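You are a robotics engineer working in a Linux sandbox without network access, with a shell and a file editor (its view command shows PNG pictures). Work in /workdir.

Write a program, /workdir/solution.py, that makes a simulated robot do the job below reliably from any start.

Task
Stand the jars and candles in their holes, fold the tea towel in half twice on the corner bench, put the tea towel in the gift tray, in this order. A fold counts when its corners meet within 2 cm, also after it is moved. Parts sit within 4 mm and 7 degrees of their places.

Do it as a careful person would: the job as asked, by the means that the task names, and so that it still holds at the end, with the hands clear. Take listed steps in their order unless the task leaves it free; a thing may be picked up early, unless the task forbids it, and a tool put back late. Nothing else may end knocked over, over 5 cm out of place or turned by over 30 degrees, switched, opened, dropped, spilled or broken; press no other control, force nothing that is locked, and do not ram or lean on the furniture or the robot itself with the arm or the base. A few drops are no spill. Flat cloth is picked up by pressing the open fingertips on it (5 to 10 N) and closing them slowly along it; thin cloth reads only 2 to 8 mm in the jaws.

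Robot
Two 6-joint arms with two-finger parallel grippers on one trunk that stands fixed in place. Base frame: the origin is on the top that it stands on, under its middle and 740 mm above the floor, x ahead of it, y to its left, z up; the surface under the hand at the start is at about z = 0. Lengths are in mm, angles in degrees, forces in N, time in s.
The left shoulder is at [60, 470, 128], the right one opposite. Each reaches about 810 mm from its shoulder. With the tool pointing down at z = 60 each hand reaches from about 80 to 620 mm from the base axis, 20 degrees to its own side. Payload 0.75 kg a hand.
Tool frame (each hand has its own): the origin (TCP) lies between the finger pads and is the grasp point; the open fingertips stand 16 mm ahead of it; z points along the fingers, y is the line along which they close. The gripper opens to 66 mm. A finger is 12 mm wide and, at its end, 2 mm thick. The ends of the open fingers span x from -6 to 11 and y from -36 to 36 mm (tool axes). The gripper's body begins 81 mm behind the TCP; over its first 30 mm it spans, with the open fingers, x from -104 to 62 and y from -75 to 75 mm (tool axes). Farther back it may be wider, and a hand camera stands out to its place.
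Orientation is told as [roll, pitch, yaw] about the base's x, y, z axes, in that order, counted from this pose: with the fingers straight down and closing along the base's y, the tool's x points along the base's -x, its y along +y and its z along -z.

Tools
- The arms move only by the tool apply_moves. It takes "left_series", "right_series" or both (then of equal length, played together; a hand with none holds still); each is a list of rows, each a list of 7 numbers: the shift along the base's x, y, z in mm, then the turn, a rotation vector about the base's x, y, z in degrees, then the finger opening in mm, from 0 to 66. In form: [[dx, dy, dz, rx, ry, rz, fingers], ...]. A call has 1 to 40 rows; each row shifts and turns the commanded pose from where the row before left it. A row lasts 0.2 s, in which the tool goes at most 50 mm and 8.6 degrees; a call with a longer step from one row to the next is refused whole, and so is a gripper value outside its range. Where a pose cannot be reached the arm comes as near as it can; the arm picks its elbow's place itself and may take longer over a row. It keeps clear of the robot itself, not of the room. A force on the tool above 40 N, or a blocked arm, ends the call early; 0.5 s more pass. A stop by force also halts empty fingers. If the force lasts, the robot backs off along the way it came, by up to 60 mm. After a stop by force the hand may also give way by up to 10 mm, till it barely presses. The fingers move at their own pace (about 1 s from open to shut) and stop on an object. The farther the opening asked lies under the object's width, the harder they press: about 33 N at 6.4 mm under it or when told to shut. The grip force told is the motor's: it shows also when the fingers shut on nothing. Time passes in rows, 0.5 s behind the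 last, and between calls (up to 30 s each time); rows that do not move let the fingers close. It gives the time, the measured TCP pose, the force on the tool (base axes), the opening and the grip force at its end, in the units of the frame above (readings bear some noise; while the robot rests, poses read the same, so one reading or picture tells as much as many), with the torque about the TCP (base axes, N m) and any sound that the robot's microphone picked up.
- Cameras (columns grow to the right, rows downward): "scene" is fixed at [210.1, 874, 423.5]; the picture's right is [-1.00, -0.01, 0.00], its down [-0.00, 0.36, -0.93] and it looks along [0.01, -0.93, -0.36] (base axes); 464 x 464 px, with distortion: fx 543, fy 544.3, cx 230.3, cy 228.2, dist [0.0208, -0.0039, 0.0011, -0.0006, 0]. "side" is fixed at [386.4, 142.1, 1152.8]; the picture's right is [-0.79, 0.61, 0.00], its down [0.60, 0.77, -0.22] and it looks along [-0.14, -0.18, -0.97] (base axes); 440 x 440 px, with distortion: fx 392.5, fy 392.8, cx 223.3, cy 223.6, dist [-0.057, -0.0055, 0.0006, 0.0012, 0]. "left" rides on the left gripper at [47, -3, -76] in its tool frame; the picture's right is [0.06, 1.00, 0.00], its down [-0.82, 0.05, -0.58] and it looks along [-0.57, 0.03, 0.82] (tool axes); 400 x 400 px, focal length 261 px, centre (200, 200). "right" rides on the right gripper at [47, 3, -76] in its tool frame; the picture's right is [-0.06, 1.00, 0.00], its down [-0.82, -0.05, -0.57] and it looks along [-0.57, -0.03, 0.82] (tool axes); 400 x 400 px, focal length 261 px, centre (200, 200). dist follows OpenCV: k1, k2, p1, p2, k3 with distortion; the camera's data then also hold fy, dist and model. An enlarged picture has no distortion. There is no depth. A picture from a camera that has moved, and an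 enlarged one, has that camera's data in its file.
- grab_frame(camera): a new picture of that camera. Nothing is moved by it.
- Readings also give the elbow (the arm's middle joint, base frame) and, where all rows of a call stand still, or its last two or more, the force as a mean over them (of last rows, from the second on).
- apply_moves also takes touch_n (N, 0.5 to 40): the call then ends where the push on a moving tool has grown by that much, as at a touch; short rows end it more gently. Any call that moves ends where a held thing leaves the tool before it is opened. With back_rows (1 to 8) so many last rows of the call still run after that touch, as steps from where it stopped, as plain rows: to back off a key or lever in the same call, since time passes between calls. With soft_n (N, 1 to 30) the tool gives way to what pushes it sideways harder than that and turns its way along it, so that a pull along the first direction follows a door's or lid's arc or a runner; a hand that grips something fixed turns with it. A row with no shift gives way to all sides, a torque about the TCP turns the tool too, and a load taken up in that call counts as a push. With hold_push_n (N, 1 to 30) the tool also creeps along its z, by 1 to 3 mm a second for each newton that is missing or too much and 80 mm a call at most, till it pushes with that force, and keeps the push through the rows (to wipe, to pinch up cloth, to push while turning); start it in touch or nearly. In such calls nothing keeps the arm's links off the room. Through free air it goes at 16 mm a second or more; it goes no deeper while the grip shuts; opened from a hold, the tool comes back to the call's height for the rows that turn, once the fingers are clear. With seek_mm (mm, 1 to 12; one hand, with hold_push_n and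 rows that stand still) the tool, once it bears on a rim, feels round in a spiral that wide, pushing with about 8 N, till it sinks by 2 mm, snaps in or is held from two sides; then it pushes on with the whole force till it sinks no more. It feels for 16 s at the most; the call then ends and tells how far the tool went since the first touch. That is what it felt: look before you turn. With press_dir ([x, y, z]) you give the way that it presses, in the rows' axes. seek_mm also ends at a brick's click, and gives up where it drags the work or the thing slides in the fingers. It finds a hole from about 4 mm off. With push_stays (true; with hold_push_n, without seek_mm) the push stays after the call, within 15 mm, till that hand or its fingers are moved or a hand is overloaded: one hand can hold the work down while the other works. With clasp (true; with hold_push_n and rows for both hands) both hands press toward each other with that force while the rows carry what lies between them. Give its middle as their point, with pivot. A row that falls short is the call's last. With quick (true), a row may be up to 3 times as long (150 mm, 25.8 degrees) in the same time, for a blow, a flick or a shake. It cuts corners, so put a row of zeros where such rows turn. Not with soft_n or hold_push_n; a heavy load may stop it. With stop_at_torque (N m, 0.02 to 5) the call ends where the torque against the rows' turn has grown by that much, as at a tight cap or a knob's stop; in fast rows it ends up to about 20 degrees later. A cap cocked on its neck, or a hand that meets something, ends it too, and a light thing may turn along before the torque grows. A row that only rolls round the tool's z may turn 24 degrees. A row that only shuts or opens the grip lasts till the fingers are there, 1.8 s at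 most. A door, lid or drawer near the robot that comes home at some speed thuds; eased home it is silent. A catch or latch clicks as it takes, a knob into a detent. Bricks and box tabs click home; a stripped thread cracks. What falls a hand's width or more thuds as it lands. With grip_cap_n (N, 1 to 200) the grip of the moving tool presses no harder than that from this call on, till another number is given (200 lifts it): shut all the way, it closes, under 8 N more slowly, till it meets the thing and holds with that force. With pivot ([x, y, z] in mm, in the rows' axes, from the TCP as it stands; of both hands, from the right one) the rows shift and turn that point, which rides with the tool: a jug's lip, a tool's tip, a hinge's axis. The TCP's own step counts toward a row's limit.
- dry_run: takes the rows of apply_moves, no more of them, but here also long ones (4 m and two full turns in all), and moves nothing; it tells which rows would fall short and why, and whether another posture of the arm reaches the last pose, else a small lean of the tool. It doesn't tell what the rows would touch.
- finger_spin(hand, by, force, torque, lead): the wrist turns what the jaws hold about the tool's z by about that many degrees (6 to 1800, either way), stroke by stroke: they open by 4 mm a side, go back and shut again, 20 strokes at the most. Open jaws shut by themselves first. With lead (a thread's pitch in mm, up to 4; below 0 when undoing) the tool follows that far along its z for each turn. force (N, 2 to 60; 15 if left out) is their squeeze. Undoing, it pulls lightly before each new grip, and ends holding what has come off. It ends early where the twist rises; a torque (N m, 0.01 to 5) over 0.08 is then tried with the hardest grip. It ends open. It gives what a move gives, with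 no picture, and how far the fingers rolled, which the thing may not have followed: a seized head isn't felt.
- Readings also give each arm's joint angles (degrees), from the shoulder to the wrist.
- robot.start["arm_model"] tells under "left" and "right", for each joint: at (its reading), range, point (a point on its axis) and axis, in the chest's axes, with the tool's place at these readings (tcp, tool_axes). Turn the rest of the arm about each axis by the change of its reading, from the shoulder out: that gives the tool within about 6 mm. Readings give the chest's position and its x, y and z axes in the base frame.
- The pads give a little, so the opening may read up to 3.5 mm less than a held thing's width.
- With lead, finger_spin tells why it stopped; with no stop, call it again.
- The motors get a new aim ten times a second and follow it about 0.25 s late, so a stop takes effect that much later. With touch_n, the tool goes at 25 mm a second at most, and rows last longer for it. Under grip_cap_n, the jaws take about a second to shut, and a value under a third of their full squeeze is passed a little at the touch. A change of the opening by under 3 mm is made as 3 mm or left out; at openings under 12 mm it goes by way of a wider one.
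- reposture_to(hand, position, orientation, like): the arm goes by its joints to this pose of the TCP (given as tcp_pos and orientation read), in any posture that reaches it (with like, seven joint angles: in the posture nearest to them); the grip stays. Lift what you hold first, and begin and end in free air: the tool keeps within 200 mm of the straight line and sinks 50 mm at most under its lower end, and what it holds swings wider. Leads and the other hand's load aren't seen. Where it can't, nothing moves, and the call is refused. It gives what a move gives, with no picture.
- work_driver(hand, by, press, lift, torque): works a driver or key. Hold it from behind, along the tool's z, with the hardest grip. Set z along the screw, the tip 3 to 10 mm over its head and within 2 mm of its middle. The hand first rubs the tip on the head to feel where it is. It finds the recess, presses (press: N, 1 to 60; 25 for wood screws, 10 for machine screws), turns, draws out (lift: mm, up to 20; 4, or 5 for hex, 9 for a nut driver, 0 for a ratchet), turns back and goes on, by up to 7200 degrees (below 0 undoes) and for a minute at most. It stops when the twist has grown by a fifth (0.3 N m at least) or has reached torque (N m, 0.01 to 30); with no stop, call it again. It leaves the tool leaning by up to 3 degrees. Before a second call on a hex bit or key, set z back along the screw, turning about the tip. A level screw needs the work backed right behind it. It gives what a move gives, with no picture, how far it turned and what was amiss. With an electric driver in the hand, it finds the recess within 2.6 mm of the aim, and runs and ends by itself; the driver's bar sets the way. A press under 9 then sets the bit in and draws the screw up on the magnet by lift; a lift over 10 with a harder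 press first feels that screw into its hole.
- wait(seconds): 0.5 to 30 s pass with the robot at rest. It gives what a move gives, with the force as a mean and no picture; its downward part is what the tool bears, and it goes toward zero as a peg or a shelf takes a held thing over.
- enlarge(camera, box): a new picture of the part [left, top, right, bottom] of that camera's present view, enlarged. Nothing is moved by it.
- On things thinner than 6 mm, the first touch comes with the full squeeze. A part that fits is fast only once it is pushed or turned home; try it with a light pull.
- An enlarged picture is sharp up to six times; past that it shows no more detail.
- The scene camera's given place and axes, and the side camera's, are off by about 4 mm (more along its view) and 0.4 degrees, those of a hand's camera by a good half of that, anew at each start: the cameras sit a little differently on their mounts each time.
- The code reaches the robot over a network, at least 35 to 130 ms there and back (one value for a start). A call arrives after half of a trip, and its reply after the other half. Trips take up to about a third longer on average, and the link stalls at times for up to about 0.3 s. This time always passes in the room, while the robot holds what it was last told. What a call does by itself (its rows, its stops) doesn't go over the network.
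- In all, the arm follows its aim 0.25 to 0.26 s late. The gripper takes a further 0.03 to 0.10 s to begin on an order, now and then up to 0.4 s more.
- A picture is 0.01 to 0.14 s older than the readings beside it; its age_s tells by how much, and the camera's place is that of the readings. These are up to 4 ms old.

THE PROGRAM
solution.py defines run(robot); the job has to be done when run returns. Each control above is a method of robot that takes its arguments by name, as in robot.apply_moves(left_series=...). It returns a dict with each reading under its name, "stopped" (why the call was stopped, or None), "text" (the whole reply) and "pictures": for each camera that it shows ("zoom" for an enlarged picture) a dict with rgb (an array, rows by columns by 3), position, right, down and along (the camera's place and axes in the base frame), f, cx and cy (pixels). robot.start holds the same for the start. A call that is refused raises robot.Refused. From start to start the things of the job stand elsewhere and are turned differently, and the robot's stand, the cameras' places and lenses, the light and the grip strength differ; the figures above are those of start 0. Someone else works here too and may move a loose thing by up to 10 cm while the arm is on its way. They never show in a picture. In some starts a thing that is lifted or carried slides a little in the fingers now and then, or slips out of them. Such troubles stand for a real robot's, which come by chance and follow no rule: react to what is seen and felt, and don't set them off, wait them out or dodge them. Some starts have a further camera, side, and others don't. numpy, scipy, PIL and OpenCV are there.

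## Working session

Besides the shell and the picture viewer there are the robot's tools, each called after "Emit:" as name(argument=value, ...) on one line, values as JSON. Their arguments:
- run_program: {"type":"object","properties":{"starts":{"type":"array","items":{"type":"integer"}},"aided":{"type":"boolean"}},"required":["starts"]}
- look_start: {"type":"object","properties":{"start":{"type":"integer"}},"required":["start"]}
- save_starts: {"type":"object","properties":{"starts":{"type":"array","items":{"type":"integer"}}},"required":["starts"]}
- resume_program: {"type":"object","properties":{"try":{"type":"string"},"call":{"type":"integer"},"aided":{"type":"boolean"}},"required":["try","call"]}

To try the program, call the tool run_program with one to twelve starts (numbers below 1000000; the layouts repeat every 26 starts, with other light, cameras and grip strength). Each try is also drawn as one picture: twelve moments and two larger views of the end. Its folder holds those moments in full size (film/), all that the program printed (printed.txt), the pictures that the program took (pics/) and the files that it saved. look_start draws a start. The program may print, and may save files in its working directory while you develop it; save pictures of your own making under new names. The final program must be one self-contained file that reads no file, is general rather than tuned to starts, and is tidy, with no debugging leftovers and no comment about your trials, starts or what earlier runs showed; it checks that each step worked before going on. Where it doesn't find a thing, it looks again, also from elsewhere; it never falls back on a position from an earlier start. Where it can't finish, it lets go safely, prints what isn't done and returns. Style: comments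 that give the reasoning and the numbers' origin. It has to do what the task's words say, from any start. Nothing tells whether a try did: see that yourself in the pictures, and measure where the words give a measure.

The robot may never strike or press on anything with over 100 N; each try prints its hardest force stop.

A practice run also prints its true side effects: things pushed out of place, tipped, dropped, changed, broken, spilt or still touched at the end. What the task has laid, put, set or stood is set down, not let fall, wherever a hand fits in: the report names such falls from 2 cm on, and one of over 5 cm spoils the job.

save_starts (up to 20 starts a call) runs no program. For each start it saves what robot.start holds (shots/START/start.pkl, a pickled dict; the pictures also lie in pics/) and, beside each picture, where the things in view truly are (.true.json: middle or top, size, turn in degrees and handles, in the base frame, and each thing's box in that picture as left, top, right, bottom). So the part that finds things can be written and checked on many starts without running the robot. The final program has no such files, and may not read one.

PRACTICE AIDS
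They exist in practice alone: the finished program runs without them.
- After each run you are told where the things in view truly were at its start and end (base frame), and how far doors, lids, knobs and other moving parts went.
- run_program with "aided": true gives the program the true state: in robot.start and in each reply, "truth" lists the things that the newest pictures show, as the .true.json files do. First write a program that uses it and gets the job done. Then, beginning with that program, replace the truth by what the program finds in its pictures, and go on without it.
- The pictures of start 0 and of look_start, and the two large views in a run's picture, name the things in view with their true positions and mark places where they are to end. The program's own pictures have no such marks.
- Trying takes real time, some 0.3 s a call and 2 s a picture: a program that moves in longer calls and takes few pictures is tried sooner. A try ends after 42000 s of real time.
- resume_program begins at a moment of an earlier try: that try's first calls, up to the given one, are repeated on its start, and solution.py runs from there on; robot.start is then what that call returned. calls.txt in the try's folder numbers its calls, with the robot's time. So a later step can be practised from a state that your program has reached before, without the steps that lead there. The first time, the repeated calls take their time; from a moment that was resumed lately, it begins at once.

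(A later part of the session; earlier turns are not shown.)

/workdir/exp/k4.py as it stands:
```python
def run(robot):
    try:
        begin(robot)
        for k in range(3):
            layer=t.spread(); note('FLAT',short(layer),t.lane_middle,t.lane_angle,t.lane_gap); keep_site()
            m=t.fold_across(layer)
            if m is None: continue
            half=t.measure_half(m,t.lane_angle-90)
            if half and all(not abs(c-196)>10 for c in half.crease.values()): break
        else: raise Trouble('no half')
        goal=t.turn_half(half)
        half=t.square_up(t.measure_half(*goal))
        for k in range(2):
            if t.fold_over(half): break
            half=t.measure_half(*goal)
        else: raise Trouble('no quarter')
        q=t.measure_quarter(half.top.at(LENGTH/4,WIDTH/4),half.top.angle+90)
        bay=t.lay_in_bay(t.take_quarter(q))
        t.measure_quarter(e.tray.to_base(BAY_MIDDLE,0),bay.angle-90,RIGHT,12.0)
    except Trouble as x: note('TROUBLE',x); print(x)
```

```bash
cd /workdir && wc -l src/*.py exp/base.py exp/k4.py && cat src/10_core.py src/15_bias.py src/20_motion.py
```

```text
   159 src/10_core.py
    39 src/15_bias.py
   200 src/20_motion.py
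   212 src/30_picture.py
   175 src/40_tray.py
   129 src/45_eyes.py
    46 src/50_survey.py
   148 src/55_parts_sight.py
   243 src/60_parts.py
   282 src/70_cloth_sight.py
    50 src/72_stack_sight.py
   136 src/75_site.py
   351 src/80_spread.py
   168 src/85_fold.py
   106 src/88_stow.py
    79 exp/base.py
    20 exp/k4.py
  2543 total
from itertools import combinations, product

import numpy as np
import cv2
from scipy import ndimage
from scipy.optimize import least_squares, linear_sum_assignment
from scipy.spatial.transform import Rotation, Slerp

# All lengths are in mm, all angles in degrees, all places in the base frame.

LEFT, RIGHT = "left", "right"
HANDS = (LEFT, RIGHT)
SIDE = {LEFT: 1, RIGHT: -1}
OTHER = {LEFT: RIGHT, RIGHT: LEFT}
UP = np.array([0.0, 0.0, 1.0])


class Trouble(Exception):
    """A step did not work, and trying it again did not help."""


# ---------------------------------------------------------------- geometry

def vec(*parts):
    return np.hstack(parts).astype(float)


def on_bench(v):
    return vec(v[:2], 0)


def norm(v):
    return float(np.linalg.norm(v))


def unit(v):
    return np.asarray(v, float) / max(norm(v), 1e-9)


def wrap(angle):
    return (angle + 180.0) % 360.0 - 180.0


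def heading(v):
    return float(np.degrees(np.arctan2(v[1], v[0])))


def toward(angle):
    return np.array([np.cos(np.radians(angle)), np.sin(np.radians(angle)), 0.0])


def turn(rotvec):
    return cv2.Rodrigues(np.radians(np.asarray(rotvec, float)))[0]


def rotvec(matrix):
    return Rotation.from_matrix(matrix).as_rotvec(degrees=True)


def turn_y(angle):
    return turn([0, angle, 0])


def turn_z(angle):
    return turn([0, 0, angle])


FINGERS_DOWN = np.diag([-1.0, 1.0, -1.0])


def tool_axes(yaw, lean=0.0):
    """Tool axes with the hand camera facing `yaw` and the fingers leaning that way by `lean`.

    The lean is about the closing line, so both fingertips stay at one height."""
    return turn_z(yaw) @ turn_y(-lean) @ FINGERS_DOWN


# ---------------------------------------------------------------- arm kinematics

# From robot.start["arm_model"]: the elbow lies 300 mm along and 60 mm ahead of the upper arm,
# the wrist's middle 300 mm beyond it and the TCP 200 mm beyond that.
SHOULDER = {hand: vec(60, 470 * SIDE[hand], 128) for hand in HANDS}
UPPER_ARM, FOREARM, HAND_LENGTH = vec(60, 0, 300), 300.0, 200.0
FINGERTIP = 16.0
# The joints' ranges with a margin. The shoulder leans back by 28 degrees at most, which keeps
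# the elbow off the wall and the cabinet; the wrist stays off its singular straight posture.
JOINT_LOW = vec(-40, -28, 19, -145, 12, -168)
JOINT_HIGH = vec(115, 67, 163, 145, 122, 168)


def links(hand, q):
    """The axes of each link, and the places of elbow, wrist and TCP, at joint angles q."""
    s = -SIDE[hand]
    frames = [turn_z(s * q[0])]
    for step in (turn_y(q[1]), turn_y(q[2]), turn_z(s * q[3]), turn_y(q[4]), turn_z(s * q[5])):
        frames.append(frames[-1] @ step)
    elbow = SHOULDER[hand] + frames[1] @ UPPER_ARM
    wrist = elbow + FOREARM * frames[2][:, 2]
    return frames, elbow, wrist, wrist + HAND_LENGTH * frames[5][:, 2]


def joints(hand, place, axes):
    """Joint angles (elbow up) for a TCP pose; beyond reach, those of the stretched arm."""
    s = -SIDE[hand]
    w = place - HAND_LENGTH * axes[:, 2] - SHOULDER[hand]
    upper = norm(UPPER_ARM)
    bend = np.arccos(np.clip((w @ w - upper ** 2 - FOREARM ** 2) / (2 * upper * FOREARM), -1, 1))
    rise = np.arctan2(np.hypot(w[0], w[1]), w[2]) - np.arctan2(
        FOREARM * np.sin(bend), upper + FOREARM * np.cos(bend))
    q1 = np.degrees(rise - np.arctan2(UPPER_ARM[0], UPPER_ARM[2]))
    pitch = np.degrees(rise + bend)
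    m = (turn_z(heading(w)) @ turn_y(pitch)).T @ axes
    return vec(s * heading(w), q1, pitch - q1, s * heading(m[:, 2]),
               np.degrees(np.arccos(np.clip(m[2, 2], -1, 1))), s * heading((-m[2, 0], m[2, 1])))


def joint_margin(hand, place, axes):
    """Degrees left to the nearest end of a joint's range; below 0 if out of reach."""
    q = joints(hand, place, axes)
    return float(min((q - JOINT_LOW).min(), (JOINT_HIGH - q).min()))


def joint_lag(hand, q):
    """How far each joint's command stands from the joint: by weight, and either way by friction.

    Fitted to resting readings: both grow with the lever of the links that a joint carries."""
    frames, *places = links(hand, q)
    elbow, wrist, tcp = ((place - SHOULDER[hand]) @ frames[0][:, 0] / 400 for place in places)
    outer = 0.77 * wrist + 0.23 * tcp
    sag = vec(0, 0.45 * elbow + 0.9 * outer, 0.55 * (outer - elbow), 0, 0, 0)
    return -sag, vec(0.1, 0.42, 0.1, 0.06, 0.2, 0.08) + vec(0, 0.47, 0.8, 0, 0, 0) * abs(sag)


# The hand as balls (x, y, z, radius) in tool axes, from the given sizes and from pictures: one shut
# finger from its tip on; then the rail, motor, hand camera, the wide mount opposite to it, and wrist.
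FINGER_BALLS = np.array([[4, 1, 8, 9], [2, 10, -15, 17], [-2, 17, -42, 25]], float)
HAND_BALLS = np.array([[-10, 55, -75, 38], [-10, -55, -75, 38], [-12, 0, -80, 38], [-15, 0, -115, 42],
                       [48, 0, -78, 18], [-65, 0, -120, 25], [-100, 0, -110, 28], [0, 0, -160, 45],
                       [0, 0, -200, 45]], float)
# The trunk: a post 100 mm high, and a mast that leans back from it.
TRUNK_BALLS = np.array([[0, 0, z, 52] for z in (10, 45, 80)] + [[-0.3 * z, 0, 100 + z, 28] for z in range(30, 500, 35)])


def arm_balls(hand, place, axes, opening):
    _, elbow, wrist, _ = links(hand, joints(hand, place, axes))
    finger = FINGER_BALLS + [0, opening / 2, 0, 0]
    own = np.vstack([finger, finger * [1, -1, 1, 1], HAND_BALLS])
    forearm = [vec(wrist + share * (elbow - wrist), 35) for share in np.linspace(0.15, 1, 7)]
    return np.vstack([np.c_[place + own[:, :3] @ axes.T, own[:, 3]], forearm])


def ball_gap(these, those):
    return float((np.linalg.norm(these[:, None, :3] - those[:, :3], axis=2) - these[:, 3:] - those[:, 3]).min())


def clearance(poses, opening=66.0):
    """The least gap that arms in these poses leave to each other and to the trunk."""
    balls = [arm_balls(hand, *pose, opening) for hand, pose in poses.items()]
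    return min(ball_gap(these, those) for these, those in combinations(balls + [TRUNK_BALLS], 2))


# ---------------------------------------------------------------- the arms' hidden errors

def cross_matrix(v):
    return np.cross(np.eye(3), v)


class PoseBias:
    """The difference between where an arm reads its hand and where the hand truly is.

    Each link, and the arm's foot, may sit a little turned and shifted. That gives 63 terms:
    21 that turn the hand, 21 that shift it and 21 that shift it through the links' levers."""

    SPREAD = vec([1.1] * 21, [1.8] * 21, [0.3] * 21)

    def __init__(self, hand):
        self.hand = hand
        self.terms = np.zeros(len(self.SPREAD))

    def effect(self, place, axes):
        """The matrix that takes the terms to the hand's turn and shift at this pose."""
        frames, elbow, wrist, tcp = links(self.hand, joints(self.hand, place, axes))
        frames = [np.eye(3)] + frames
        pivots = [SHOULDER[self.hand]] * 3 + [elbow] + [wrist] * 3
        levers = [np.radians(cross_matrix(pivot - tcp)) @ frame for pivot, frame in zip(pivots, frames)]
        none = np.zeros((3, 21))
        return np.block([[np.hstack(frames), none, none], [none, np.hstack(frames), np.hstack(levers)]])

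    def true_pose(self, place, axes):
        error = self.effect(place, axes) @ self.terms
        return place + error[3:], turn(error[:3]) @ axes

    def read_pose(self, place, axes):
        pose = place, axes
        for _ in range(2):
            error = self.effect(*pose) @ self.terms
            pose = place - error[3:], turn(-error[:3]) @ axes
        return pose


# ---------------------------------------------------------------- moving

ROW_TIME, ROW_TURN, MAX_ROWS = 0.2, 7.8, 40


def parked(hand):
    return vec(300, 330 * SIDE[hand], 280), tool_axes(0)


class Arm:
    """One arm: its last reading, and how far each joint's command stands ahead of it (its play).

    The command itself is never told. For each joint, a Kalman filter over the play and the
    friction's size learns both from where the free arm comes to rest."""

    def __init__(self, hand):
        self.hand = hand
        self.play, self.friction = np.zeros(6), np.ones(6)
        self.doubt = np.tile(np.diag([1.0, 0.25 ** 2]), (6, 1, 1))
        self.asked_opening = None
        self.bias = PoseBias(hand)

    def read(self, reply):
        get = lambda name: reply[f"{self.hand}_{name}"]
        self.read_place = vec(get("tcp_pos"))
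        self.read_axes = Rotation.from_euler("xyz", get("orientation"), degrees=True).as_matrix() @ FINGERS_DOWN
        self.force = vec(get("wrist_force"))
        self.opening = get("opening")
        self.grip = get("grasp_force")
        if self.asked_opening is None:
            self.asked_opening = 0.0 if self.grip > 5 else min(self.opening, 66.0)

    @property
    def pose(self):
        return self.bias.true_pose(self.read_place, self.read_axes)

    @property
    def place(self):
        return self.pose[0]

    @property
    def axes(self):
        return self.pose[1]

    def command(self, q):
        frames, _, _, tcp = links(self.hand, q + joint_lag(self.hand, q)[0] + self.play)
        return tcp, frames[5]

    def rows(self, poses, opening):
        """Rows that take the arm through `poses` (as read), with the joints' lag allowed for."""
        q = joints(self.hand, self.read_place, self.read_axes)
        place, axes = self.command(q)
        rows, play = [], self.play
        for pose in poses:
            next_q = joints(self.hand, *pose)
            friction = joint_lag(self.hand, next_q)[1] * self.friction
            self.play = np.clip(self.play + 5 * (next_q - q), -friction, friction)
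            next_place, next_axes = self.command(next_q)
            rows.append(vec(next_place - place, rotvec(next_axes @ axes.T), opening).tolist())
            q, place, axes = next_q, next_place, next_axes
        self.play = play
        return rows

    def moved(self, rows, reply, bearing):
        """Takes a move's reply; what the rows asked and the joints did not follow is their play."""
        before = expected = joints(self.hand, self.read_place, self.read_axes)
        place, axes = self.command(before)
        for row in rows:
            place, axes = place + row[:3], turn(row[3:6]) @ axes
            asked = joints(self.hand, place, axes)
            weight, friction = joint_lag(self.hand, expected)
            way = np.clip((asked - weight - expected) / (friction * self.friction), -1, 1)
            expected = asked - weight - way * friction * self.friction
        self.read(reply)
        self.asked_opening = rows[-1][6]
        q = joints(self.hand, self.read_place, self.read_axes)
        weight, friction = joint_lag(self.hand, q)
        self.play = asked - q - weight
        if reply["stopped"]:
            self.play = np.clip(-weight, -friction, friction)
        elif not bearing:
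            self.doubt[:, 0, 0] += (0.15 * friction) ** 2 * (abs(q - before).sum() / 20 + 0.1)
            for j in range(6):
                if abs(q[j] - before[j]) > 0.08 and abs(way[j]) > 0.9:
                    self.learn_play(j, np.sign(way[j]) * friction[j])
                elif abs(self.play[j]) > friction[j] * self.friction[j]:
                    self.learn_play(j, np.sign(self.play[j]) * friction[j])

    def learn_play(self, j, edge):
        """Joint j was dragged along, so its play is truly at this edge of the friction's band."""
        slopes, noise = vec(1, edge), (0.3 * abs(edge) + 0.02) ** 2
        surprise = self.play[j] - edge * self.friction[j]
        if surprise ** 2 > 6 * (slopes @ self.doubt[j] @ slopes + noise):
            # The robot has shifted the command by itself, as it does to keep up a push.
            self.doubt[j, 0, 0] += 25 * surprise ** 2
        gain = self.doubt[j] @ slopes / (slopes @ self.doubt[j] @ slopes + noise)
        self.doubt[j] -= np.outer(gain, slopes @ self.doubt[j])
        self.play[j] -= gain[0] * surprise
        self.friction[j] = np.clip(self.friction[j] + gain[1] * surprise, 0.4, 1.8)


class Body:
    """Moves the two arms along straight lines between true poses."""

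    def __init__(self, robot):
        self.robot = robot
        self.arm = {hand: Arm(hand) for hand in HANDS}
        for arm in self.arm.values():
            arm.read(robot.start)

    def apply(self, series, bearing=False, **options):
        """Plays rows for one hand or both; gives why they were stopped, or None.

        `bearing` tells that the move ends against something, which says nothing about friction."""
        parts = np.max([[np.ceil(max(norm(row[:3]) / 49.5, norm(row[3:6]) / 8.5, 1)) for row in rows]
                        for rows in series.values()], axis=0).astype(int).tolist()
        series = {hand: [[v / n for v in row[:6]] + row[6:] for row, n in zip(rows, parts) for _ in range(n)]
                  for hand, rows in series.items()}
        count = len(next(iter(series.values())))
        for first in range(0, count, MAX_ROWS):
            part = {hand: rows[first:first + MAX_ROWS] for hand, rows in series.items()}
            reply = self.robot.apply_moves(**{f"{hand}_series": rows for hand, rows in part.items()}, **options)
            for hand, arm in self.arm.items():
                if hand in part:
                    arm.moved(part[hand], reply, bearing or "hold_push_n" in options)
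                else:
                    arm.read(reply)
            self.reply = reply
            if reply["stopped"]:
                return reply["stopped"]
        return None

    def follow(self, paths, speed=220.0, opening=None, rest=1, **options):
        """Takes each hand in `paths` through its list of (place, axes), the hands in step."""
        knots = {}
        for hand, path in paths.items():
            arm = self.arm[hand]
            places, axes = zip((arm.read_place, arm.read_axes), *(arm.bias.read_pose(*pose) for pose in path))
            knots[hand] = np.array(places), Rotation.from_matrix(np.array(axes))
        length = np.max([np.maximum(np.linalg.norm(np.diff(places, axis=0), axis=1) / (speed * ROW_TIME),
                                    np.degrees((turns[1:] * turns[:-1].inv()).magnitude()) / ROW_TURN)
                         for places, turns in knots.values()], axis=0)
        times = vec(0, np.cumsum(np.maximum(length, 1e-3)))
        ticks = np.linspace(0, times[-1], int(np.ceil(times[-1])) + 1)[1:]
        series = {}
        for hand, (places, turns) in knots.items():
            arm = self.arm[hand]
            poses = zip(np.array([np.interp(ticks, times, column) for column in places.T]).T,
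                        Slerp(times, turns)(ticks).as_matrix())
            asked = arm.asked_opening if opening is None else opening
            series[hand] = arm.rows(poses, asked) + [[0] * 6 + [asked]] * rest
        return self.apply(series, **options)

    def move(self, hand, place, axes=None, **options):
        axes = self.arm[hand].axes if axes is None else axes
        return self.follow({hand: [(vec(place), axes)]}, **options)

    def route(self, hand, goal, height, spread):
        """Up to `height`, outward by `spread`, by the joints to the same beside the goal, and in to it."""
        ends = [(vec(place[:2], max(place[2], height)), axes) for place, axes in (self.arm[hand].pose, goal)]
        floor = min(place[2] for place, _ in ends)
        aside = [joints(hand, place + [0, SIDE[hand] * spread, 0], axes) for place, axes in ends]
        between = [links(hand, q) for q in np.linspace(*aside, 14)]
        between = [(vec(tcp[:2], max(tcp[2], floor)), frames[5]) for frames, _, _, tcp in between]
        return [ends[0]] + between + [ends[1], goal]

    def travel(self, goals, height=150.0, **options):
        """Moves to the poses in `goals`, not sideways below `height`, and keeps the arms apart.

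        Up there the joints go straight to their goal, so no joint leaves its range on the way."""
        still = {hand: self.arm[hand].pose for hand in HANDS if hand not in goals}
        for spread, lift in ((0, 0), (70, 0), (150, 0), (150, 120), (240, 120)):
            paths = {hand: self.route(hand, goal, height + lift, spread) for hand, goal in goals.items()}
            gaps = [clearance({**still, **dict(zip(paths, poses))}, 40) for poses in zip(*paths.values())]
            if min(gaps) >= min(20, gaps[0] - 3, gaps[-1] - 3):
                return self.follow(paths, **options)
        raise Trouble("the arms are in each other's way")

    def park(self, hands=HANDS, **options):
        return self.travel({hand: parked(hand) for hand in hands}, **options)

    def settle(self, goals, tolerance=2.0, tries=3, **options):
        """Moves to the poses in `goals` and takes up what the soft joints leave over."""
        for _ in range(tries):
            stopped = self.follow({hand: [pose] for hand, pose in goals.items()}, rest=1, **options)
            goals = {hand: pose for hand, pose in goals.items()
                     if norm(self.arm[hand].place - pose[0]) > tolerance}
            if stopped or not goals:
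                return stopped
        return None

    def shift(self, shifts, rows=1, **options):
        """Shifts the command as it stands, as is needed while a hand bears on something."""
        return self.apply({hand: [vec(vec(by) / rows, 0, 0, 0, self.arm[hand].asked_opening).tolist()] * rows
                           for hand, by in shifts.items()}, **options)

    def fingers(self, hands, openings, **options):
        return self.apply({hand: [[0] * 6 + [float(o)] for o in openings] for hand in hands}, **options)
```

```bash
cd /workdir && cat src/75_site.py src/80_spread.py
```

```text
# ---------------------------------------------------------------- the room left for the towel

# The nearest wall seen stands 640 mm ahead. The board's rim is 10 mm high; a candle on it or in
# its hole reaches up to 80 mm.
WALL_X, BOARD_FLOOR, BOARD_TOP, PARTS_TOP = 640.0, 6.0, 10.0, 80.0


def rectangle(middle, angle, half, count=12):
    return vec(middle[:2], 0) + raised(box_sides(0, vec(half), count)[0] / 0.975, 0) @ turn_z(angle).T


def cheapest(choices, costs, lack):
    """The choice for which cost and `lack` are least together; the latter is slow to work out."""
    best = (np.inf, None)
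    for index in np.argsort(costs):
        if costs[index] >= best[0]:
            break
        best = min(best, (costs[index] + lack(choices[index]), choices[index]), key=lambda entry: entry[0])
    return best[1]


class Site:
    """What the towel and the hands have to keep clear of: tray, board, parts, trunk and wall."""

    def __init__(self, eyes):
        self.eyes = eyes
        self.plan = Plan((0, -100), (660, 620), 2.0)
        self.board = np.zeros(self.plan.shape, bool)
        self.from_board = np.full(self.plan.shape, 500.0)
        self.loose_parts = []

    def notice(self, picture):
        """Marks the board where the picture shows its tan, and clears it where it shows bench or towel."""
        seen = self.plan.draw(picture.lens, shrink(picture.free & (picture.light > 35), 2), BOARD_TOP) > 0.99
        warmth = self.plan.draw(picture.lens, blur(picture.warmth, 1.0), BOARD_TOP)
        yellow = self.plan.draw(picture.lens, picture.yellow, BOARD_TOP)
        tan = seen & (warmth > 0.11) & (yellow > -0.12) & (self.eyes.tray.distance(self.plan.xy) > 150)
        board = self.board & ~(seen & (warmth < 0.07)) | tan
        for piece in pieces(grow(shrink(board, 3), 3), 1000)[:1]:
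            hull = cv2.convexHull(border(piece))
            self.board = cv2.fillConvexPoly(np.zeros(self.plan.shape, np.uint8), hull, 1) > 0
            self.from_board = distance_to(self.board) - distance_to(~self.board)
            self.from_board *= self.plan.step

    @property
    def board_middle(self):
        return vec(self.plan.xy[self.board].mean(0), BOARD_FLOOR)

    def board_gap(self, points):
        return sample(self.from_board, self.plan.cell(points), 300.0)

    def gap(self, points):
        """Level distance to the nearest thing. Cloth may brush the board, which is low and empty."""
        points = np.asarray(points)
        return np.min([self.eyes.tray.distance(points), self.board_gap(points) + 6, WALL_X - points[..., 0],
                       np.linalg.norm(points[..., :2], axis=-1) - 55], axis=0)

    def room(self, hand, pose, opening):
        """The least gap that an arm in this pose leaves to any of these things."""
        balls, tray = arm_balls(hand, *pose, opening), self.eyes.tray
        places, radii = balls[:, :3], balls[:, 3]
        tall = [(tray.to_base(at, 0), PART_RADIUS[kind]) for kind, at in HOLES]
        tall += [(part.foot, part.radius + 5) for part in self.loose_parts]
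        prisms = [(np.maximum(tray.distance(places), -tray.distance(places, BAY_MIDDLE, BAY_HALF)), TRAY_TOP),
                  (self.board_gap(places), BOARD_TOP)]
        prisms += [(np.linalg.norm((places - foot)[:, :2], axis=1) - radius, PARTS_TOP) for foot, radius in tall]
        gaps = [np.hypot(np.maximum(beside, 0), np.maximum(places[:, 2] - top, 0)) - radii for beside, top in prisms]
        # The balls behind the fingers are some 10 mm larger than the hand.
        above_bench = (places[:, 2] - radii)[2 * len(FINGER_BALLS):] + 10
        return min(np.min(gaps), above_bench.min(), (WALL_X - places[:, 0] - radii).min(), ball_gap(balls, TRUNK_BALLS))

    def lack(self, steps, opening):
        """By how many mm or degrees the worst of these sets of poses is out of reach or too near to something."""
        return max(max(2 - joint_margin(hand, *pose), 5 - self.room(hand, pose, opening), 0)
                   + max(8 - clearance(poses, opening), 0) for poses in steps for hand, pose in poses.items())

    def crowding(self, middles, angle, half):
        """How badly a rectangle of cloth at each of these places would run against something."""
        gaps = self.gap(np.asarray(middles)[..., None, :] + rectangle((0, 0), angle, half, 16))
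        return np.maximum(14 - gaps.min(-1), 0) ** 2 / 14 + 0.05 * np.maximum(40 - gaps.min(-1), 0)

    def way_for(self, half, start, goal, handles):
        """The least crowded way for a rectangle of cloth between two poses (middle, angle).

        It goes in steps of up to 10 degrees and 30 mm, and keeps its `handles` well within reach."""
        plan = Plan((120, -200), (470, 300), 10.0)
        turned = wrap(goal[1] - start[1])
        angles = start[1] + turned * vec([0] * 4, np.linspace(0, 1, int(abs(turned) / 10) + 2), [1] * 4)
        effort = 0.15 * (np.mgrid[-3:4, -3:4] ** 2).sum(0)
        totals = [np.linalg.norm(plan.points(0) - start[0], axis=2) ** 2]
        for angle in angles:
            cost = self.crowding(plan.points(0), angle, half)
            for hand, handle in handles.items():
                places = plan.points(0) + turn_z(angle) @ handle
                cost += np.maximum(170 - np.linalg.norm(places, axis=2), 0)
                cost += np.maximum(np.linalg.norm(places - on_bench(SHOULDER[hand]), axis=2) - 590, 0)
            totals.append(cost + ndimage.grey_erosion(totals[-1], structure=-effort, mode="nearest"))
        way = [goal]
        for total, angle in zip(totals[:0:-1], angles[::-1]):
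            step = ((plan.points(0) - way[-1][0]) ** 2).sum(2) / plan.step ** 2
            way.append((plan.points(0).reshape(-1, 3)[(total + 0.15 * step + 1e3 * (step > 19)).argmin()], angle))
        return [start] + way[::-1]

    def best_ways(self, ways, opening):
        """Picks from each hand's list of (cost, poses) so that all is within reach and keeps clear.

        Gives the poses for each hand, and by how many mm or degrees the best choice still falls short."""
        def lack(hand, poses):
            return (max(2 - min(joint_margin(hand, *pose) for pose in poses), 0)
                    + max(5 - min(self.room(hand, pose, opening) for pose in poses), 0))

        ranked = [sorted(((cost + 10 * (short := lack(hand, poses)), short, poses) for cost, poses in options),
                         key=lambda way: way[0])[:20] for hand, options in ways.items()]
        best = (np.inf, np.inf, None)
        for choice in sorted(product(*ranked), key=lambda choice: sum(way[0] for way in choice)):
            cost, short = (sum(way[i] for way in choice) for i in (0, 1))
            if cost >= best[0]:
                break
            paths = dict(zip(ways, (way[2] for way in choice)))
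            close = max(10 - min(clearance(dict(zip(paths, poses)), opening) for poses in zip(*paths.values())), 0)
            best = min(best, (cost + 10 * close, short + close, paths), key=lambda entry: entry[0])
        return best[2], best[1]

    def lane(self):
        """The middle and heading of the roomiest place for the flat towel that both hands reach, and the gap it leaves."""
        def gap(y, angle):
            return self.gap(rectangle((320, y), angle, (LENGTH / 2, WIDTH / 2), 24)).min()

        def score(place):
            room = gap(*place)
            return min(room, 15) + 0.2 * min(room, 45) - 0.1 * abs(place[0] - 20) - 0.4 * abs(place[1])

        y, angle = max(product(range(-60, 171, 4), range(-12, 13, 2)), key=score)
        return vec(320, y, 0), float(angle), gap(y, angle)


# ---------------------------------------------------------------- handling cloth

# The middle of the fingertips' ends, in tool axes.
TIP = vec(3.7, 0, FINGERTIP)
# A grip sits this far inside a long edge, on the stripe.
GRIP_INSET = 21.0
# This opening gathers the top layer alone.
PINCH = 44


def tip_at(place, axes):
    return vec(place) - axes @ TIP, axes


def lifted(pose, by):
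    return pose[0] + by * UP, pose[1]


def tipped(hand, place, angle, roll=0.0, leans=range(15, 75, 3), opening=0, side=None):
    """The fingertips at `place`, closing along `angle` and tipped that way by `roll`.

    They lean to the right of it (`side` 1, as suits the left hand) or to the left by the first of
    `leans` that is within reach. With an `opening`, the place is that of the lower fingertip."""
    def leaning(lean):
        axes = turn(-roll * toward(angle + 90)) @ tool_axes(angle - 90 * (side or SIDE[hand]), lean)
        return tip_at(place + np.sign(opening * axes[2, 1]) * (opening / 2 + 1) * axes[:, 1], axes)

    return max(map(leaning, leans), key=lambda pose: min(joint_margin(hand, *pose), 2))


class ClothHands:
    """Looks at the towel, and presses, drags, pinches and carries it."""

    def __init__(self, body, eyes):
        self.body, self.eyes, self.site = body, eyes, Site(eyes)
        self.lane_middle, self.lane_angle, self.lane_gap = vec(320, 30, 0), 0.0, 0.0
        self.chance = np.random.default_rng(0)

    def tip(self, hand):
        place, axes = self.body.arm[hand].pose
        return place + axes @ TIP

    def in_lane(self, along, across, height=0.0):
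        return self.lane_middle + turn_z(self.lane_angle) @ vec(along, across, height)

    def look(self, height=2.0):
        """The whole towel, seen by both hands from above the lane, or from elsewhere if need be."""
        pictures = []
        for x, y in ((0, 0), (70, 0), (0, 130), (0, -130), (-70, 0), (0, -280)):
            middle = self.lane_middle + [x, y, 0]
            self.body.travel({hand: looking_at(hand, middle + [-60, 130 * SIDE[hand], 380],
                                               middle + [80, 50 * SIDE[hand], 0], 180 - 15 * SIDE[hand])
                              for hand in HANDS}, opening=66)
            pictures += [self.eyes.look(hand) for hand in HANDS]
            for picture in pictures[-2:]:
                self.site.notice(picture)
            cloth = Cloth(pictures, height)
            if cloth.whole:
                return Cloth(pictures + [self.eyes.look(hand, cloth.rim[::20], 50) for hand in HANDS], height)
        raise Trouble("the tea towel is not to be seen")

    def look_over(self, hand, points):
        """An enlarged picture of these points from above."""
        middle = np.mean(points, axis=0)
        poses = [looking_at(hand, middle + back * toward(heading(SHOULDER[hand] - middle)) + height * UP, middle, facing)
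                 for facing in range(0, 360, 15) for back, height in ((30, 330), (50, 390), (110, 400))]
        pose = max(poses, key=lambda pose: 20 * min(joint_margin(hand, *pose) - 3, 0) + 40 * -pose[1][2, 2]
                   + min(self.eyes.room_in_view(hand, pose, points), 25) - 0.05 * abs(joints(hand, *pose)[5]))
        self.body.travel({hand: pose, OTHER[hand]: parked(OTHER[hand])}, opening=66)
        return self.eyes.look(hand, points, 15)

    def touch_down(self, poses, opening, push, rows=3):
        """Sets the fingertips on the cloth from above, in one steady descent so that both bear."""
        body = self.body
        for hand in HANDS:
            if hand not in poses and body.arm[hand].place[2] > 100 and abs(body.arm[hand].place[1]) < 300:
                body.park([hand])
        body.travel({hand: lifted(pose, 50) for hand, pose in poses.items()}, opening=opening, height=120)
        body.follow({hand: [lifted(pose, 16)] for hand, pose in poses.items()}, speed=100)
        body.follow({hand: [lifted(pose, -1)] for hand, pose in poses.items()}, speed=40, bearing=True)
        body.fingers(poses, [opening] * rows, hold_push_n=push)

    def lift_off(self, hands, by=50):
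        # A push leaves the command some 20 mm below the fingertips.
        self.body.shift({hand: (by + 20) * UP for hand in hands}, rows=4)

    def glide(self, paths, step=14.0, **options):
        """Shifts and turns the commands as they stand, level, by the steps between the given poses."""
        rows = {hand: [] for hand in paths}
        for k in range(1, len(next(iter(paths.values())))):
            moves = {hand: vec(on_bench(path[k][0] - path[k - 1][0]), rotvec(path[k][1] @ path[k - 1][1].T))
                     for hand, path in paths.items()}
            count = int(max(max(norm(move[:3]) / step, norm(move[3:]) / 6) for move in moves.values())) + 1
            for hand, move in moves.items():
                rows[hand] += [vec(move / count, self.body.arm[hand].asked_opening).tolist()] * count
        return self.body.apply(rows, **options)

    def drag(self, tracks, push=3):
        """Presses shut fingertips on the cloth and draws it along each hand's list of places."""
        ways = {hand: [(0.5 * lean + 0.1 * abs(wrap(yaw - heading(track[0] - SHOULDER[hand]))),
                        [tip_at(place, tool_axes(yaw, lean)) for place in track])
                       for yaw in range(0, 360, 30) for lean in (0, 15, 30)] for hand, track in tracks.items()}
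        paths, short = self.site.best_ways(ways, 0)
        if short > 4:
            return False
        self.touch_down({hand: path[0] for hand, path in paths.items()}, 0, push, rows=2)
        self.glide(paths, hold_push_n=push)
        self.lift_off(paths)
        return True

    def pinch(self, poses, push):
        """Gathers a ridge of cloth in each hand; steps of 4 mm make the jaws shut evenly."""
        self.touch_down(poses, PINCH, push)
        if self.body.fingers(poses, [*range(PINCH - 4, 11, -4), 0], hold_push_n=push):
            self.body.fingers(poses, [0, 0])

    def empty(self, hands):
        """Those of the hands that hold no cloth: a doubled layer reads 2 mm or more."""
        return [hand for hand in hands if self.body.arm[hand].opening < 1.3]

    def take_up(self, ways, again=2):
        """Pinches the cloth in the best of these ways and lifts it a little; gives the poses, or None.

        A pinch comes up empty where only one fingertip bears, so it is tried again, tilted either way."""
        paths, short = self.site.best_ways(ways, PINCH)
        if short > 4:
            return None
        poses = {hand: path[0] for hand, path in paths.items()}
        self.pinch(poses, 8)
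        for tilt in (0.8, -0.8)[:again]:
            if empty := self.empty(poses):
                self.let_go(empty)
                self.pinch({hand: (poses[hand][0], poses[hand][1] @ turn([tilt, 0, 0])) for hand in empty}, 10)
        if self.empty(poses):
            self.let_go(list(poses))
            return None
        self.lift_off(poses, 30)
        return poses

    def let_go(self, hands):
        self.body.fingers(hands, [PINCH])
        self.lift_off(hands)

    @staticmethod
    def edge_grips(edge, inward):
        """Ways to pinch up a ridge that ends at this place of a long edge: best on the stripe."""
        return [(abs(lean - 12) + 3 * deeper, [tip_at(edge + (GRIP_INSET + deeper) * inward, tool_axes(heading(inward), lean))])
                for lean in range(-12, 46, 6) for deeper in (0, 7, 14, 21)]

    @staticmethod
    def held_span(hand, pose, edge):
        """How far beside the towel's middle line a hand has to stay for the ridge to be just taut."""
        return SIDE[hand] * (WIDTH / 2 + 1 - norm(on_bench(pose[0] + pose[1] @ TIP - edge)))

    def facing_poses(self, middle, angle, spans, roll=0.0):
        """Both hands facing each other about `middle`, leaning in as little as their reach allows.

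        `spans` gives each fingertip's place along and across `angle`; `roll` tips the fingers along it."""
        return {hand: tipped(hand, middle + turn_z(angle) @ vec(spans[hand], 0), angle, roll) for hand in HANDS}

    def carry(self, steps, **options):
        return self.body.follow({hand: [poses[hand] for poses in steps] for hand in steps[0]}, **options)


# ---------------------------------------------------------------- spreading the towel out

def end_pairs(corners, outward):
    """Pairs of open corners that belong to one end, the left hand's first; the best toward `outward` first."""
    pairs = []
    for one, other in product(corners, corners):
        way, between = unit(one.way() + other.way()), other.at(0) - one.at(0)
        if (one.side > other.side and one.way() @ other.way() > 0.4 and abs(between @ way) < 90
                and 40 < between @ np.cross(UP, way) < WIDTH and one.merit + other.merit > 110):
            pairs.append((one, other) if between[1] < 0 else (other, one))
    return sorted(pairs, key=lambda pair: -sum(corner.merit + corner.at(0) @ outward for corner in pair))


class Spreader(ClothHands):
    """Draws the heap apart till one end lies open, hangs the towel from that end and lays it out.

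    Where they can, the fingers press on a single layer: a fold that is pressed stays as a kink."""

    def room(self, points):
        """How far places on the bench lie from anything that a fingertip could strike."""
        return np.min([self.site.gap(points)] + [np.linalg.norm((points - part.foot)[..., :2], axis=-1) - 25
                                                 for part in self.site.loose_parts], axis=0)

    def press_spot(self, cloth, corners, direction):
        """The free spot farthest toward `direction`: at an open corner, or else on a stripe, or else any."""
        def merit(corner):
            # A square fold looks like a corner, but has no opposite one that is of the same hand.
            opposite = any(other.side == corner.side and norm(other.at(0) - corner.at(0)) > 170 for other in corners)
            return corner.at(16) @ direction + 20 * opposite + 0.08 * corner.at(0)[0]

        outermost = (cloth.rim @ direction).max()
        outer = [corner for corner in corners
                 if corner.square and corner.at(0) @ direction > outermost - 50 and self.room(corner.at(16)) > 22]
        if outer:
            return max(outer, key=merit).at(16, 1)
        inside = distance_to(~cloth.mask) > 10
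        spots = raised(cloth.plan.xy[inside], 0)
        return spots[(spots @ direction + 30 * cloth.stripes()[inside] + 20 * np.minimum(self.room(spots) - 28, 0)).argmax()]

    def track(self, start, goal):
        """A way for a fingertip from `start` to `goal` that bends round what is in between."""
        points, ways = np.linspace(start, goal, 13), np.array([toward(angle) for angle in range(0, 360, 20)])
        for _ in range(60):
            points[1:-1] += (points[:-2] + points[2:] - 2 * points[1:-1]) / 4
            for point in points[1:]:
                if (lack := 36 - self.room(point)) > 0:
                    point += lack * ways[self.room(point + 5 * ways).argmax()]
        return list(points)

    def far_left(self):
        """Where the heap's left corner is to go: the far left corner of the lane, or a free spot near it."""
        spots = np.array([self.in_lane(along, across) for along in range(170, 50, -10) for across in range(110, 0, -5)])
        return spots[(np.linalg.norm(spots - spots[0], axis=1) + 5 * np.maximum(36 - self.room(spots), 0)).argmin()]

    def pull_apart(self, cloth, corners):
        """Pulls the heap's two ends apart along a diagonal of the lane, to 390 of their 430 mm.

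        While the right end lies on the tray, the left one goes first, which thins the heap out."""
        axis = unit(cloth.farthest_from(cloth.middle) - cloth.middle)
        axis = axis * np.sign(axis @ toward(50)) if cloth.span > 280 else toward(90)
        spots = {hand: self.press_spot(cloth, corners, SIDE[hand] * axis) for hand in HANDS}
        tail = norm(cloth.rim[(cloth.rim @ axis).argmin()] - spots[RIGHT])
        goal = self.far_left()
        left = {LEFT: self.track(spots[LEFT], goal)}
        right = {RIGHT: self.track(spots[RIGHT], goal - (390 - max(tail - 25, 0)) * toward(self.lane_angle + 27))}
        return self.first_drag([left | right, left, right] if tail < 50 or cloth.span > 280 else [left, left | right])

    def first_drag(self, choices):
        """Makes the first of these drags that is within reach and long enough to change something."""
        return any(self.drag(tracks) for tracks in choices if max(norm(way[-1] - way[0]) for way in tracks.values()) > 35)

    def widen(self, pair):
        """Draws the longer stripe of an end away from the shorter one, which comes free by that."""
        short, long = sorted(pair, key=lambda corner: corner.length)
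        spot, out = long.at(20 if long.square else max(80, long.start + 20), 1), -long.side * np.cross(UP, long.way())
        goal = spot + (205 - (spot - short.at(20)) @ out) * out
        hands = sorted(HANDS, key=lambda hand: norm(goal - SHOULDER[hand]))
        return any(self.drag({hand: self.track(spot, goal)}) for hand in hands)

    def hang_out(self, pair):
        """Hangs the towel from a ridge near one end, so that it falls open, and lays it along the lane.

        Says whether it got hold of it."""
        grips, edges, ways = {}, {}, {}
        for hand, corner in zip(HANDS, pair):
            grips[hand] = max(min(corner.length - 25, 75.0), corner.start + 20, 30.0)
            edges[hand] = corner.at(grips[hand], -STRIPE_INSET)
            ways[hand] = self.edge_grips(edges[hand], corner.side * np.cross(UP, corner.way(grips[hand])))
        if not (poses := self.take_up(ways)):
            return False
        grip = np.mean(list(grips.values()))
        spans = {hand: (grip - grips[hand], self.held_span(hand, poses[hand], edges[hand])) for hand in HANDS}
        hang, first, last = LENGTH - grip, -210, 190 - np.ptp(list(grips.values())) / 2
        pose = lambda along, height: self.facing_poses(self.in_lane(along, 0, height), self.lane_angle, spans)
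        self.carry([pose(0, 0.7 * hang), pose(first, hang + 25)], speed=140, rest=4)
        # The hands go farther than the towel is long, so that its hem trails and does not tuck under.
        self.carry([pose(first + share * (last - first), 4 + height * hang)
                    for share, height in ((0, 0.98), (0.2, 0.88), (0.45, 0.6), (0.75, 0.27), (1, 0.02))], speed=120)
        self.let_go(HANDS)
        return True

    def shake_out(self, cloth, corners):
        """Hangs the towel from one spot at its rim and lays it down anew along the lane's diagonal."""
        for angle in self.chance.permutation(range(0, 360, 45)):
            spot = self.press_spot(cloth, corners, toward(angle))
            inward = unit(cloth.middle - spot)
            ways = [(lean, [tip_at(spot + 20 * inward, tool_axes(heading(inward) + side, lean))])
                    for side in (90, -90) for lean in (0, 15, 30)]
            if self.take_up({LEFT: ways}):
                start, goal = self.in_lane(-150, -50), self.far_left()
                self.carry([{LEFT: tipped(LEFT, place, heading(place - SHOULDER[LEFT]) + 90)}
                            for place in (self.in_lane(0, 0, 300), start + 430 * UP, goal + 10 * UP)], speed=140)
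                self.let_go([LEFT])
                return True
        return False

    def flat_layer(self, cloth):
        """The towel counted from its near end, if it lies flat and open from there to beyond its middle."""
        found = top_layer(cloth, toward(self.lane_angle))
        if found is None or len(found.own) < 8 or abs(wrap(found.angle - self.lane_angle)) > 18:
            return None
        # A wavy hem may keep the first column of trees from being found.
        for layer in (found, found.counted_from(TREE_COLUMNS[0] - TREE_COLUMNS[1])):
            ends = [cloth.reach(layer.at(20, v), -layer.u) - 20 for v in (-125, -100, -35, 30, 100, 125)]
            if (np.abs(ends).max() < 9 and TREE_COLUMNS[3] <= layer.own[:, 0].max() <= TREE_COLUMNS[-1]
                    and sides_open(cloth, layer, 70) and sides_open(cloth, layer, LENGTH / 2)):
                return layer
        return None

    def survey(self):
        cloth = self.look()
        self.lane_middle, self.lane_angle, self.lane_gap = self.site.lane()
        return cloth

    def clear_tray(self):
        """Draws the towel off the tray's holes if it lies on or near them; gives it as last seen."""
        for _ in range(5):
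            cloth = self.survey()
            holes = np.array([self.eyes.tray.to_base(at, 0) for _, at in HOLES])
            if cloth.distance(holes).min() > 42:
                return cloth
            corners = open_corners(cloth)
            nearest_hole = holes[cloth.distance(holes).argmin()]
            if not self.first_drag([
                    {LEFT: self.track(self.press_spot(cloth, corners, toward(90)), self.far_left())},
                    {RIGHT: self.track(self.press_spot(cloth, corners, unit(nearest_hole - cloth.middle)), self.in_lane(0, 10))}]):
                self.shake_out(cloth, corners)
        raise Trouble("the tea towel cannot be taken off the tray")

    def push_aside(self, hand, middle, push):
        """Presses on the middle of the tray or the board and draws it 3 cm away from the lane."""
        path = [tip_at(middle + [0, SIDE[hand] * by, 0], tool_axes(heading(middle - SHOULDER[hand]))) for by in (0, 36)]
        self.touch_down({hand: path[0]}, 0, push)
        self.glide({hand: path}, step=6, hold_push_n=push)
        self.lift_off([hand], 90)

    def spread(self):
        """Works on the towel till it lies flat in the lane; gives its layer."""
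        hung, widened, pulls = False, False, 0
        for _ in range(9):
            cloth = self.survey()
            if layer := self.flat_layer(cloth):
                return layer
            # The end by which the towel has just hung lies at the far side, folded over.
            corners, outward = open_corners(cloth), toward(0) * (-0.3 if hung else 0.05)
            pairs = end_pairs(corners, outward) if cloth.span > 290 else []
            narrow = pairs and norm(pairs[0][0].at(40) - pairs[0][1].at(40)) < 150
            widened = narrow and not widened and self.widen(pairs[0])
            hung = not widened and any(self.hang_out(pair) for pair in pairs[:2])
            if widened or hung:
                pulls = 0
            elif pulls < 3 and self.pull_apart(cloth, corners):
                pulls += 1
            else:
                pulls = 0
                self.shake_out(cloth, corners)
        raise Trouble("the tea towel cannot be spread out")


def sides_open(cloth, layer, u):
    """Whether both stripes and the hems beside them show around that u, so are not folded away."""
    us = u + np.arange(-50, 51, 5)
    return all(cloth.at(cloth.mask, layer.at(us, side * (WIDTH / 2 - 7))).mean() > 0.9
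               and cloth.at(grow(cloth.red, 2), layer.at(us, side * (WIDTH / 2 - STRIPE_INSET))).mean() > 0.9
               for side in (1, -1))
```

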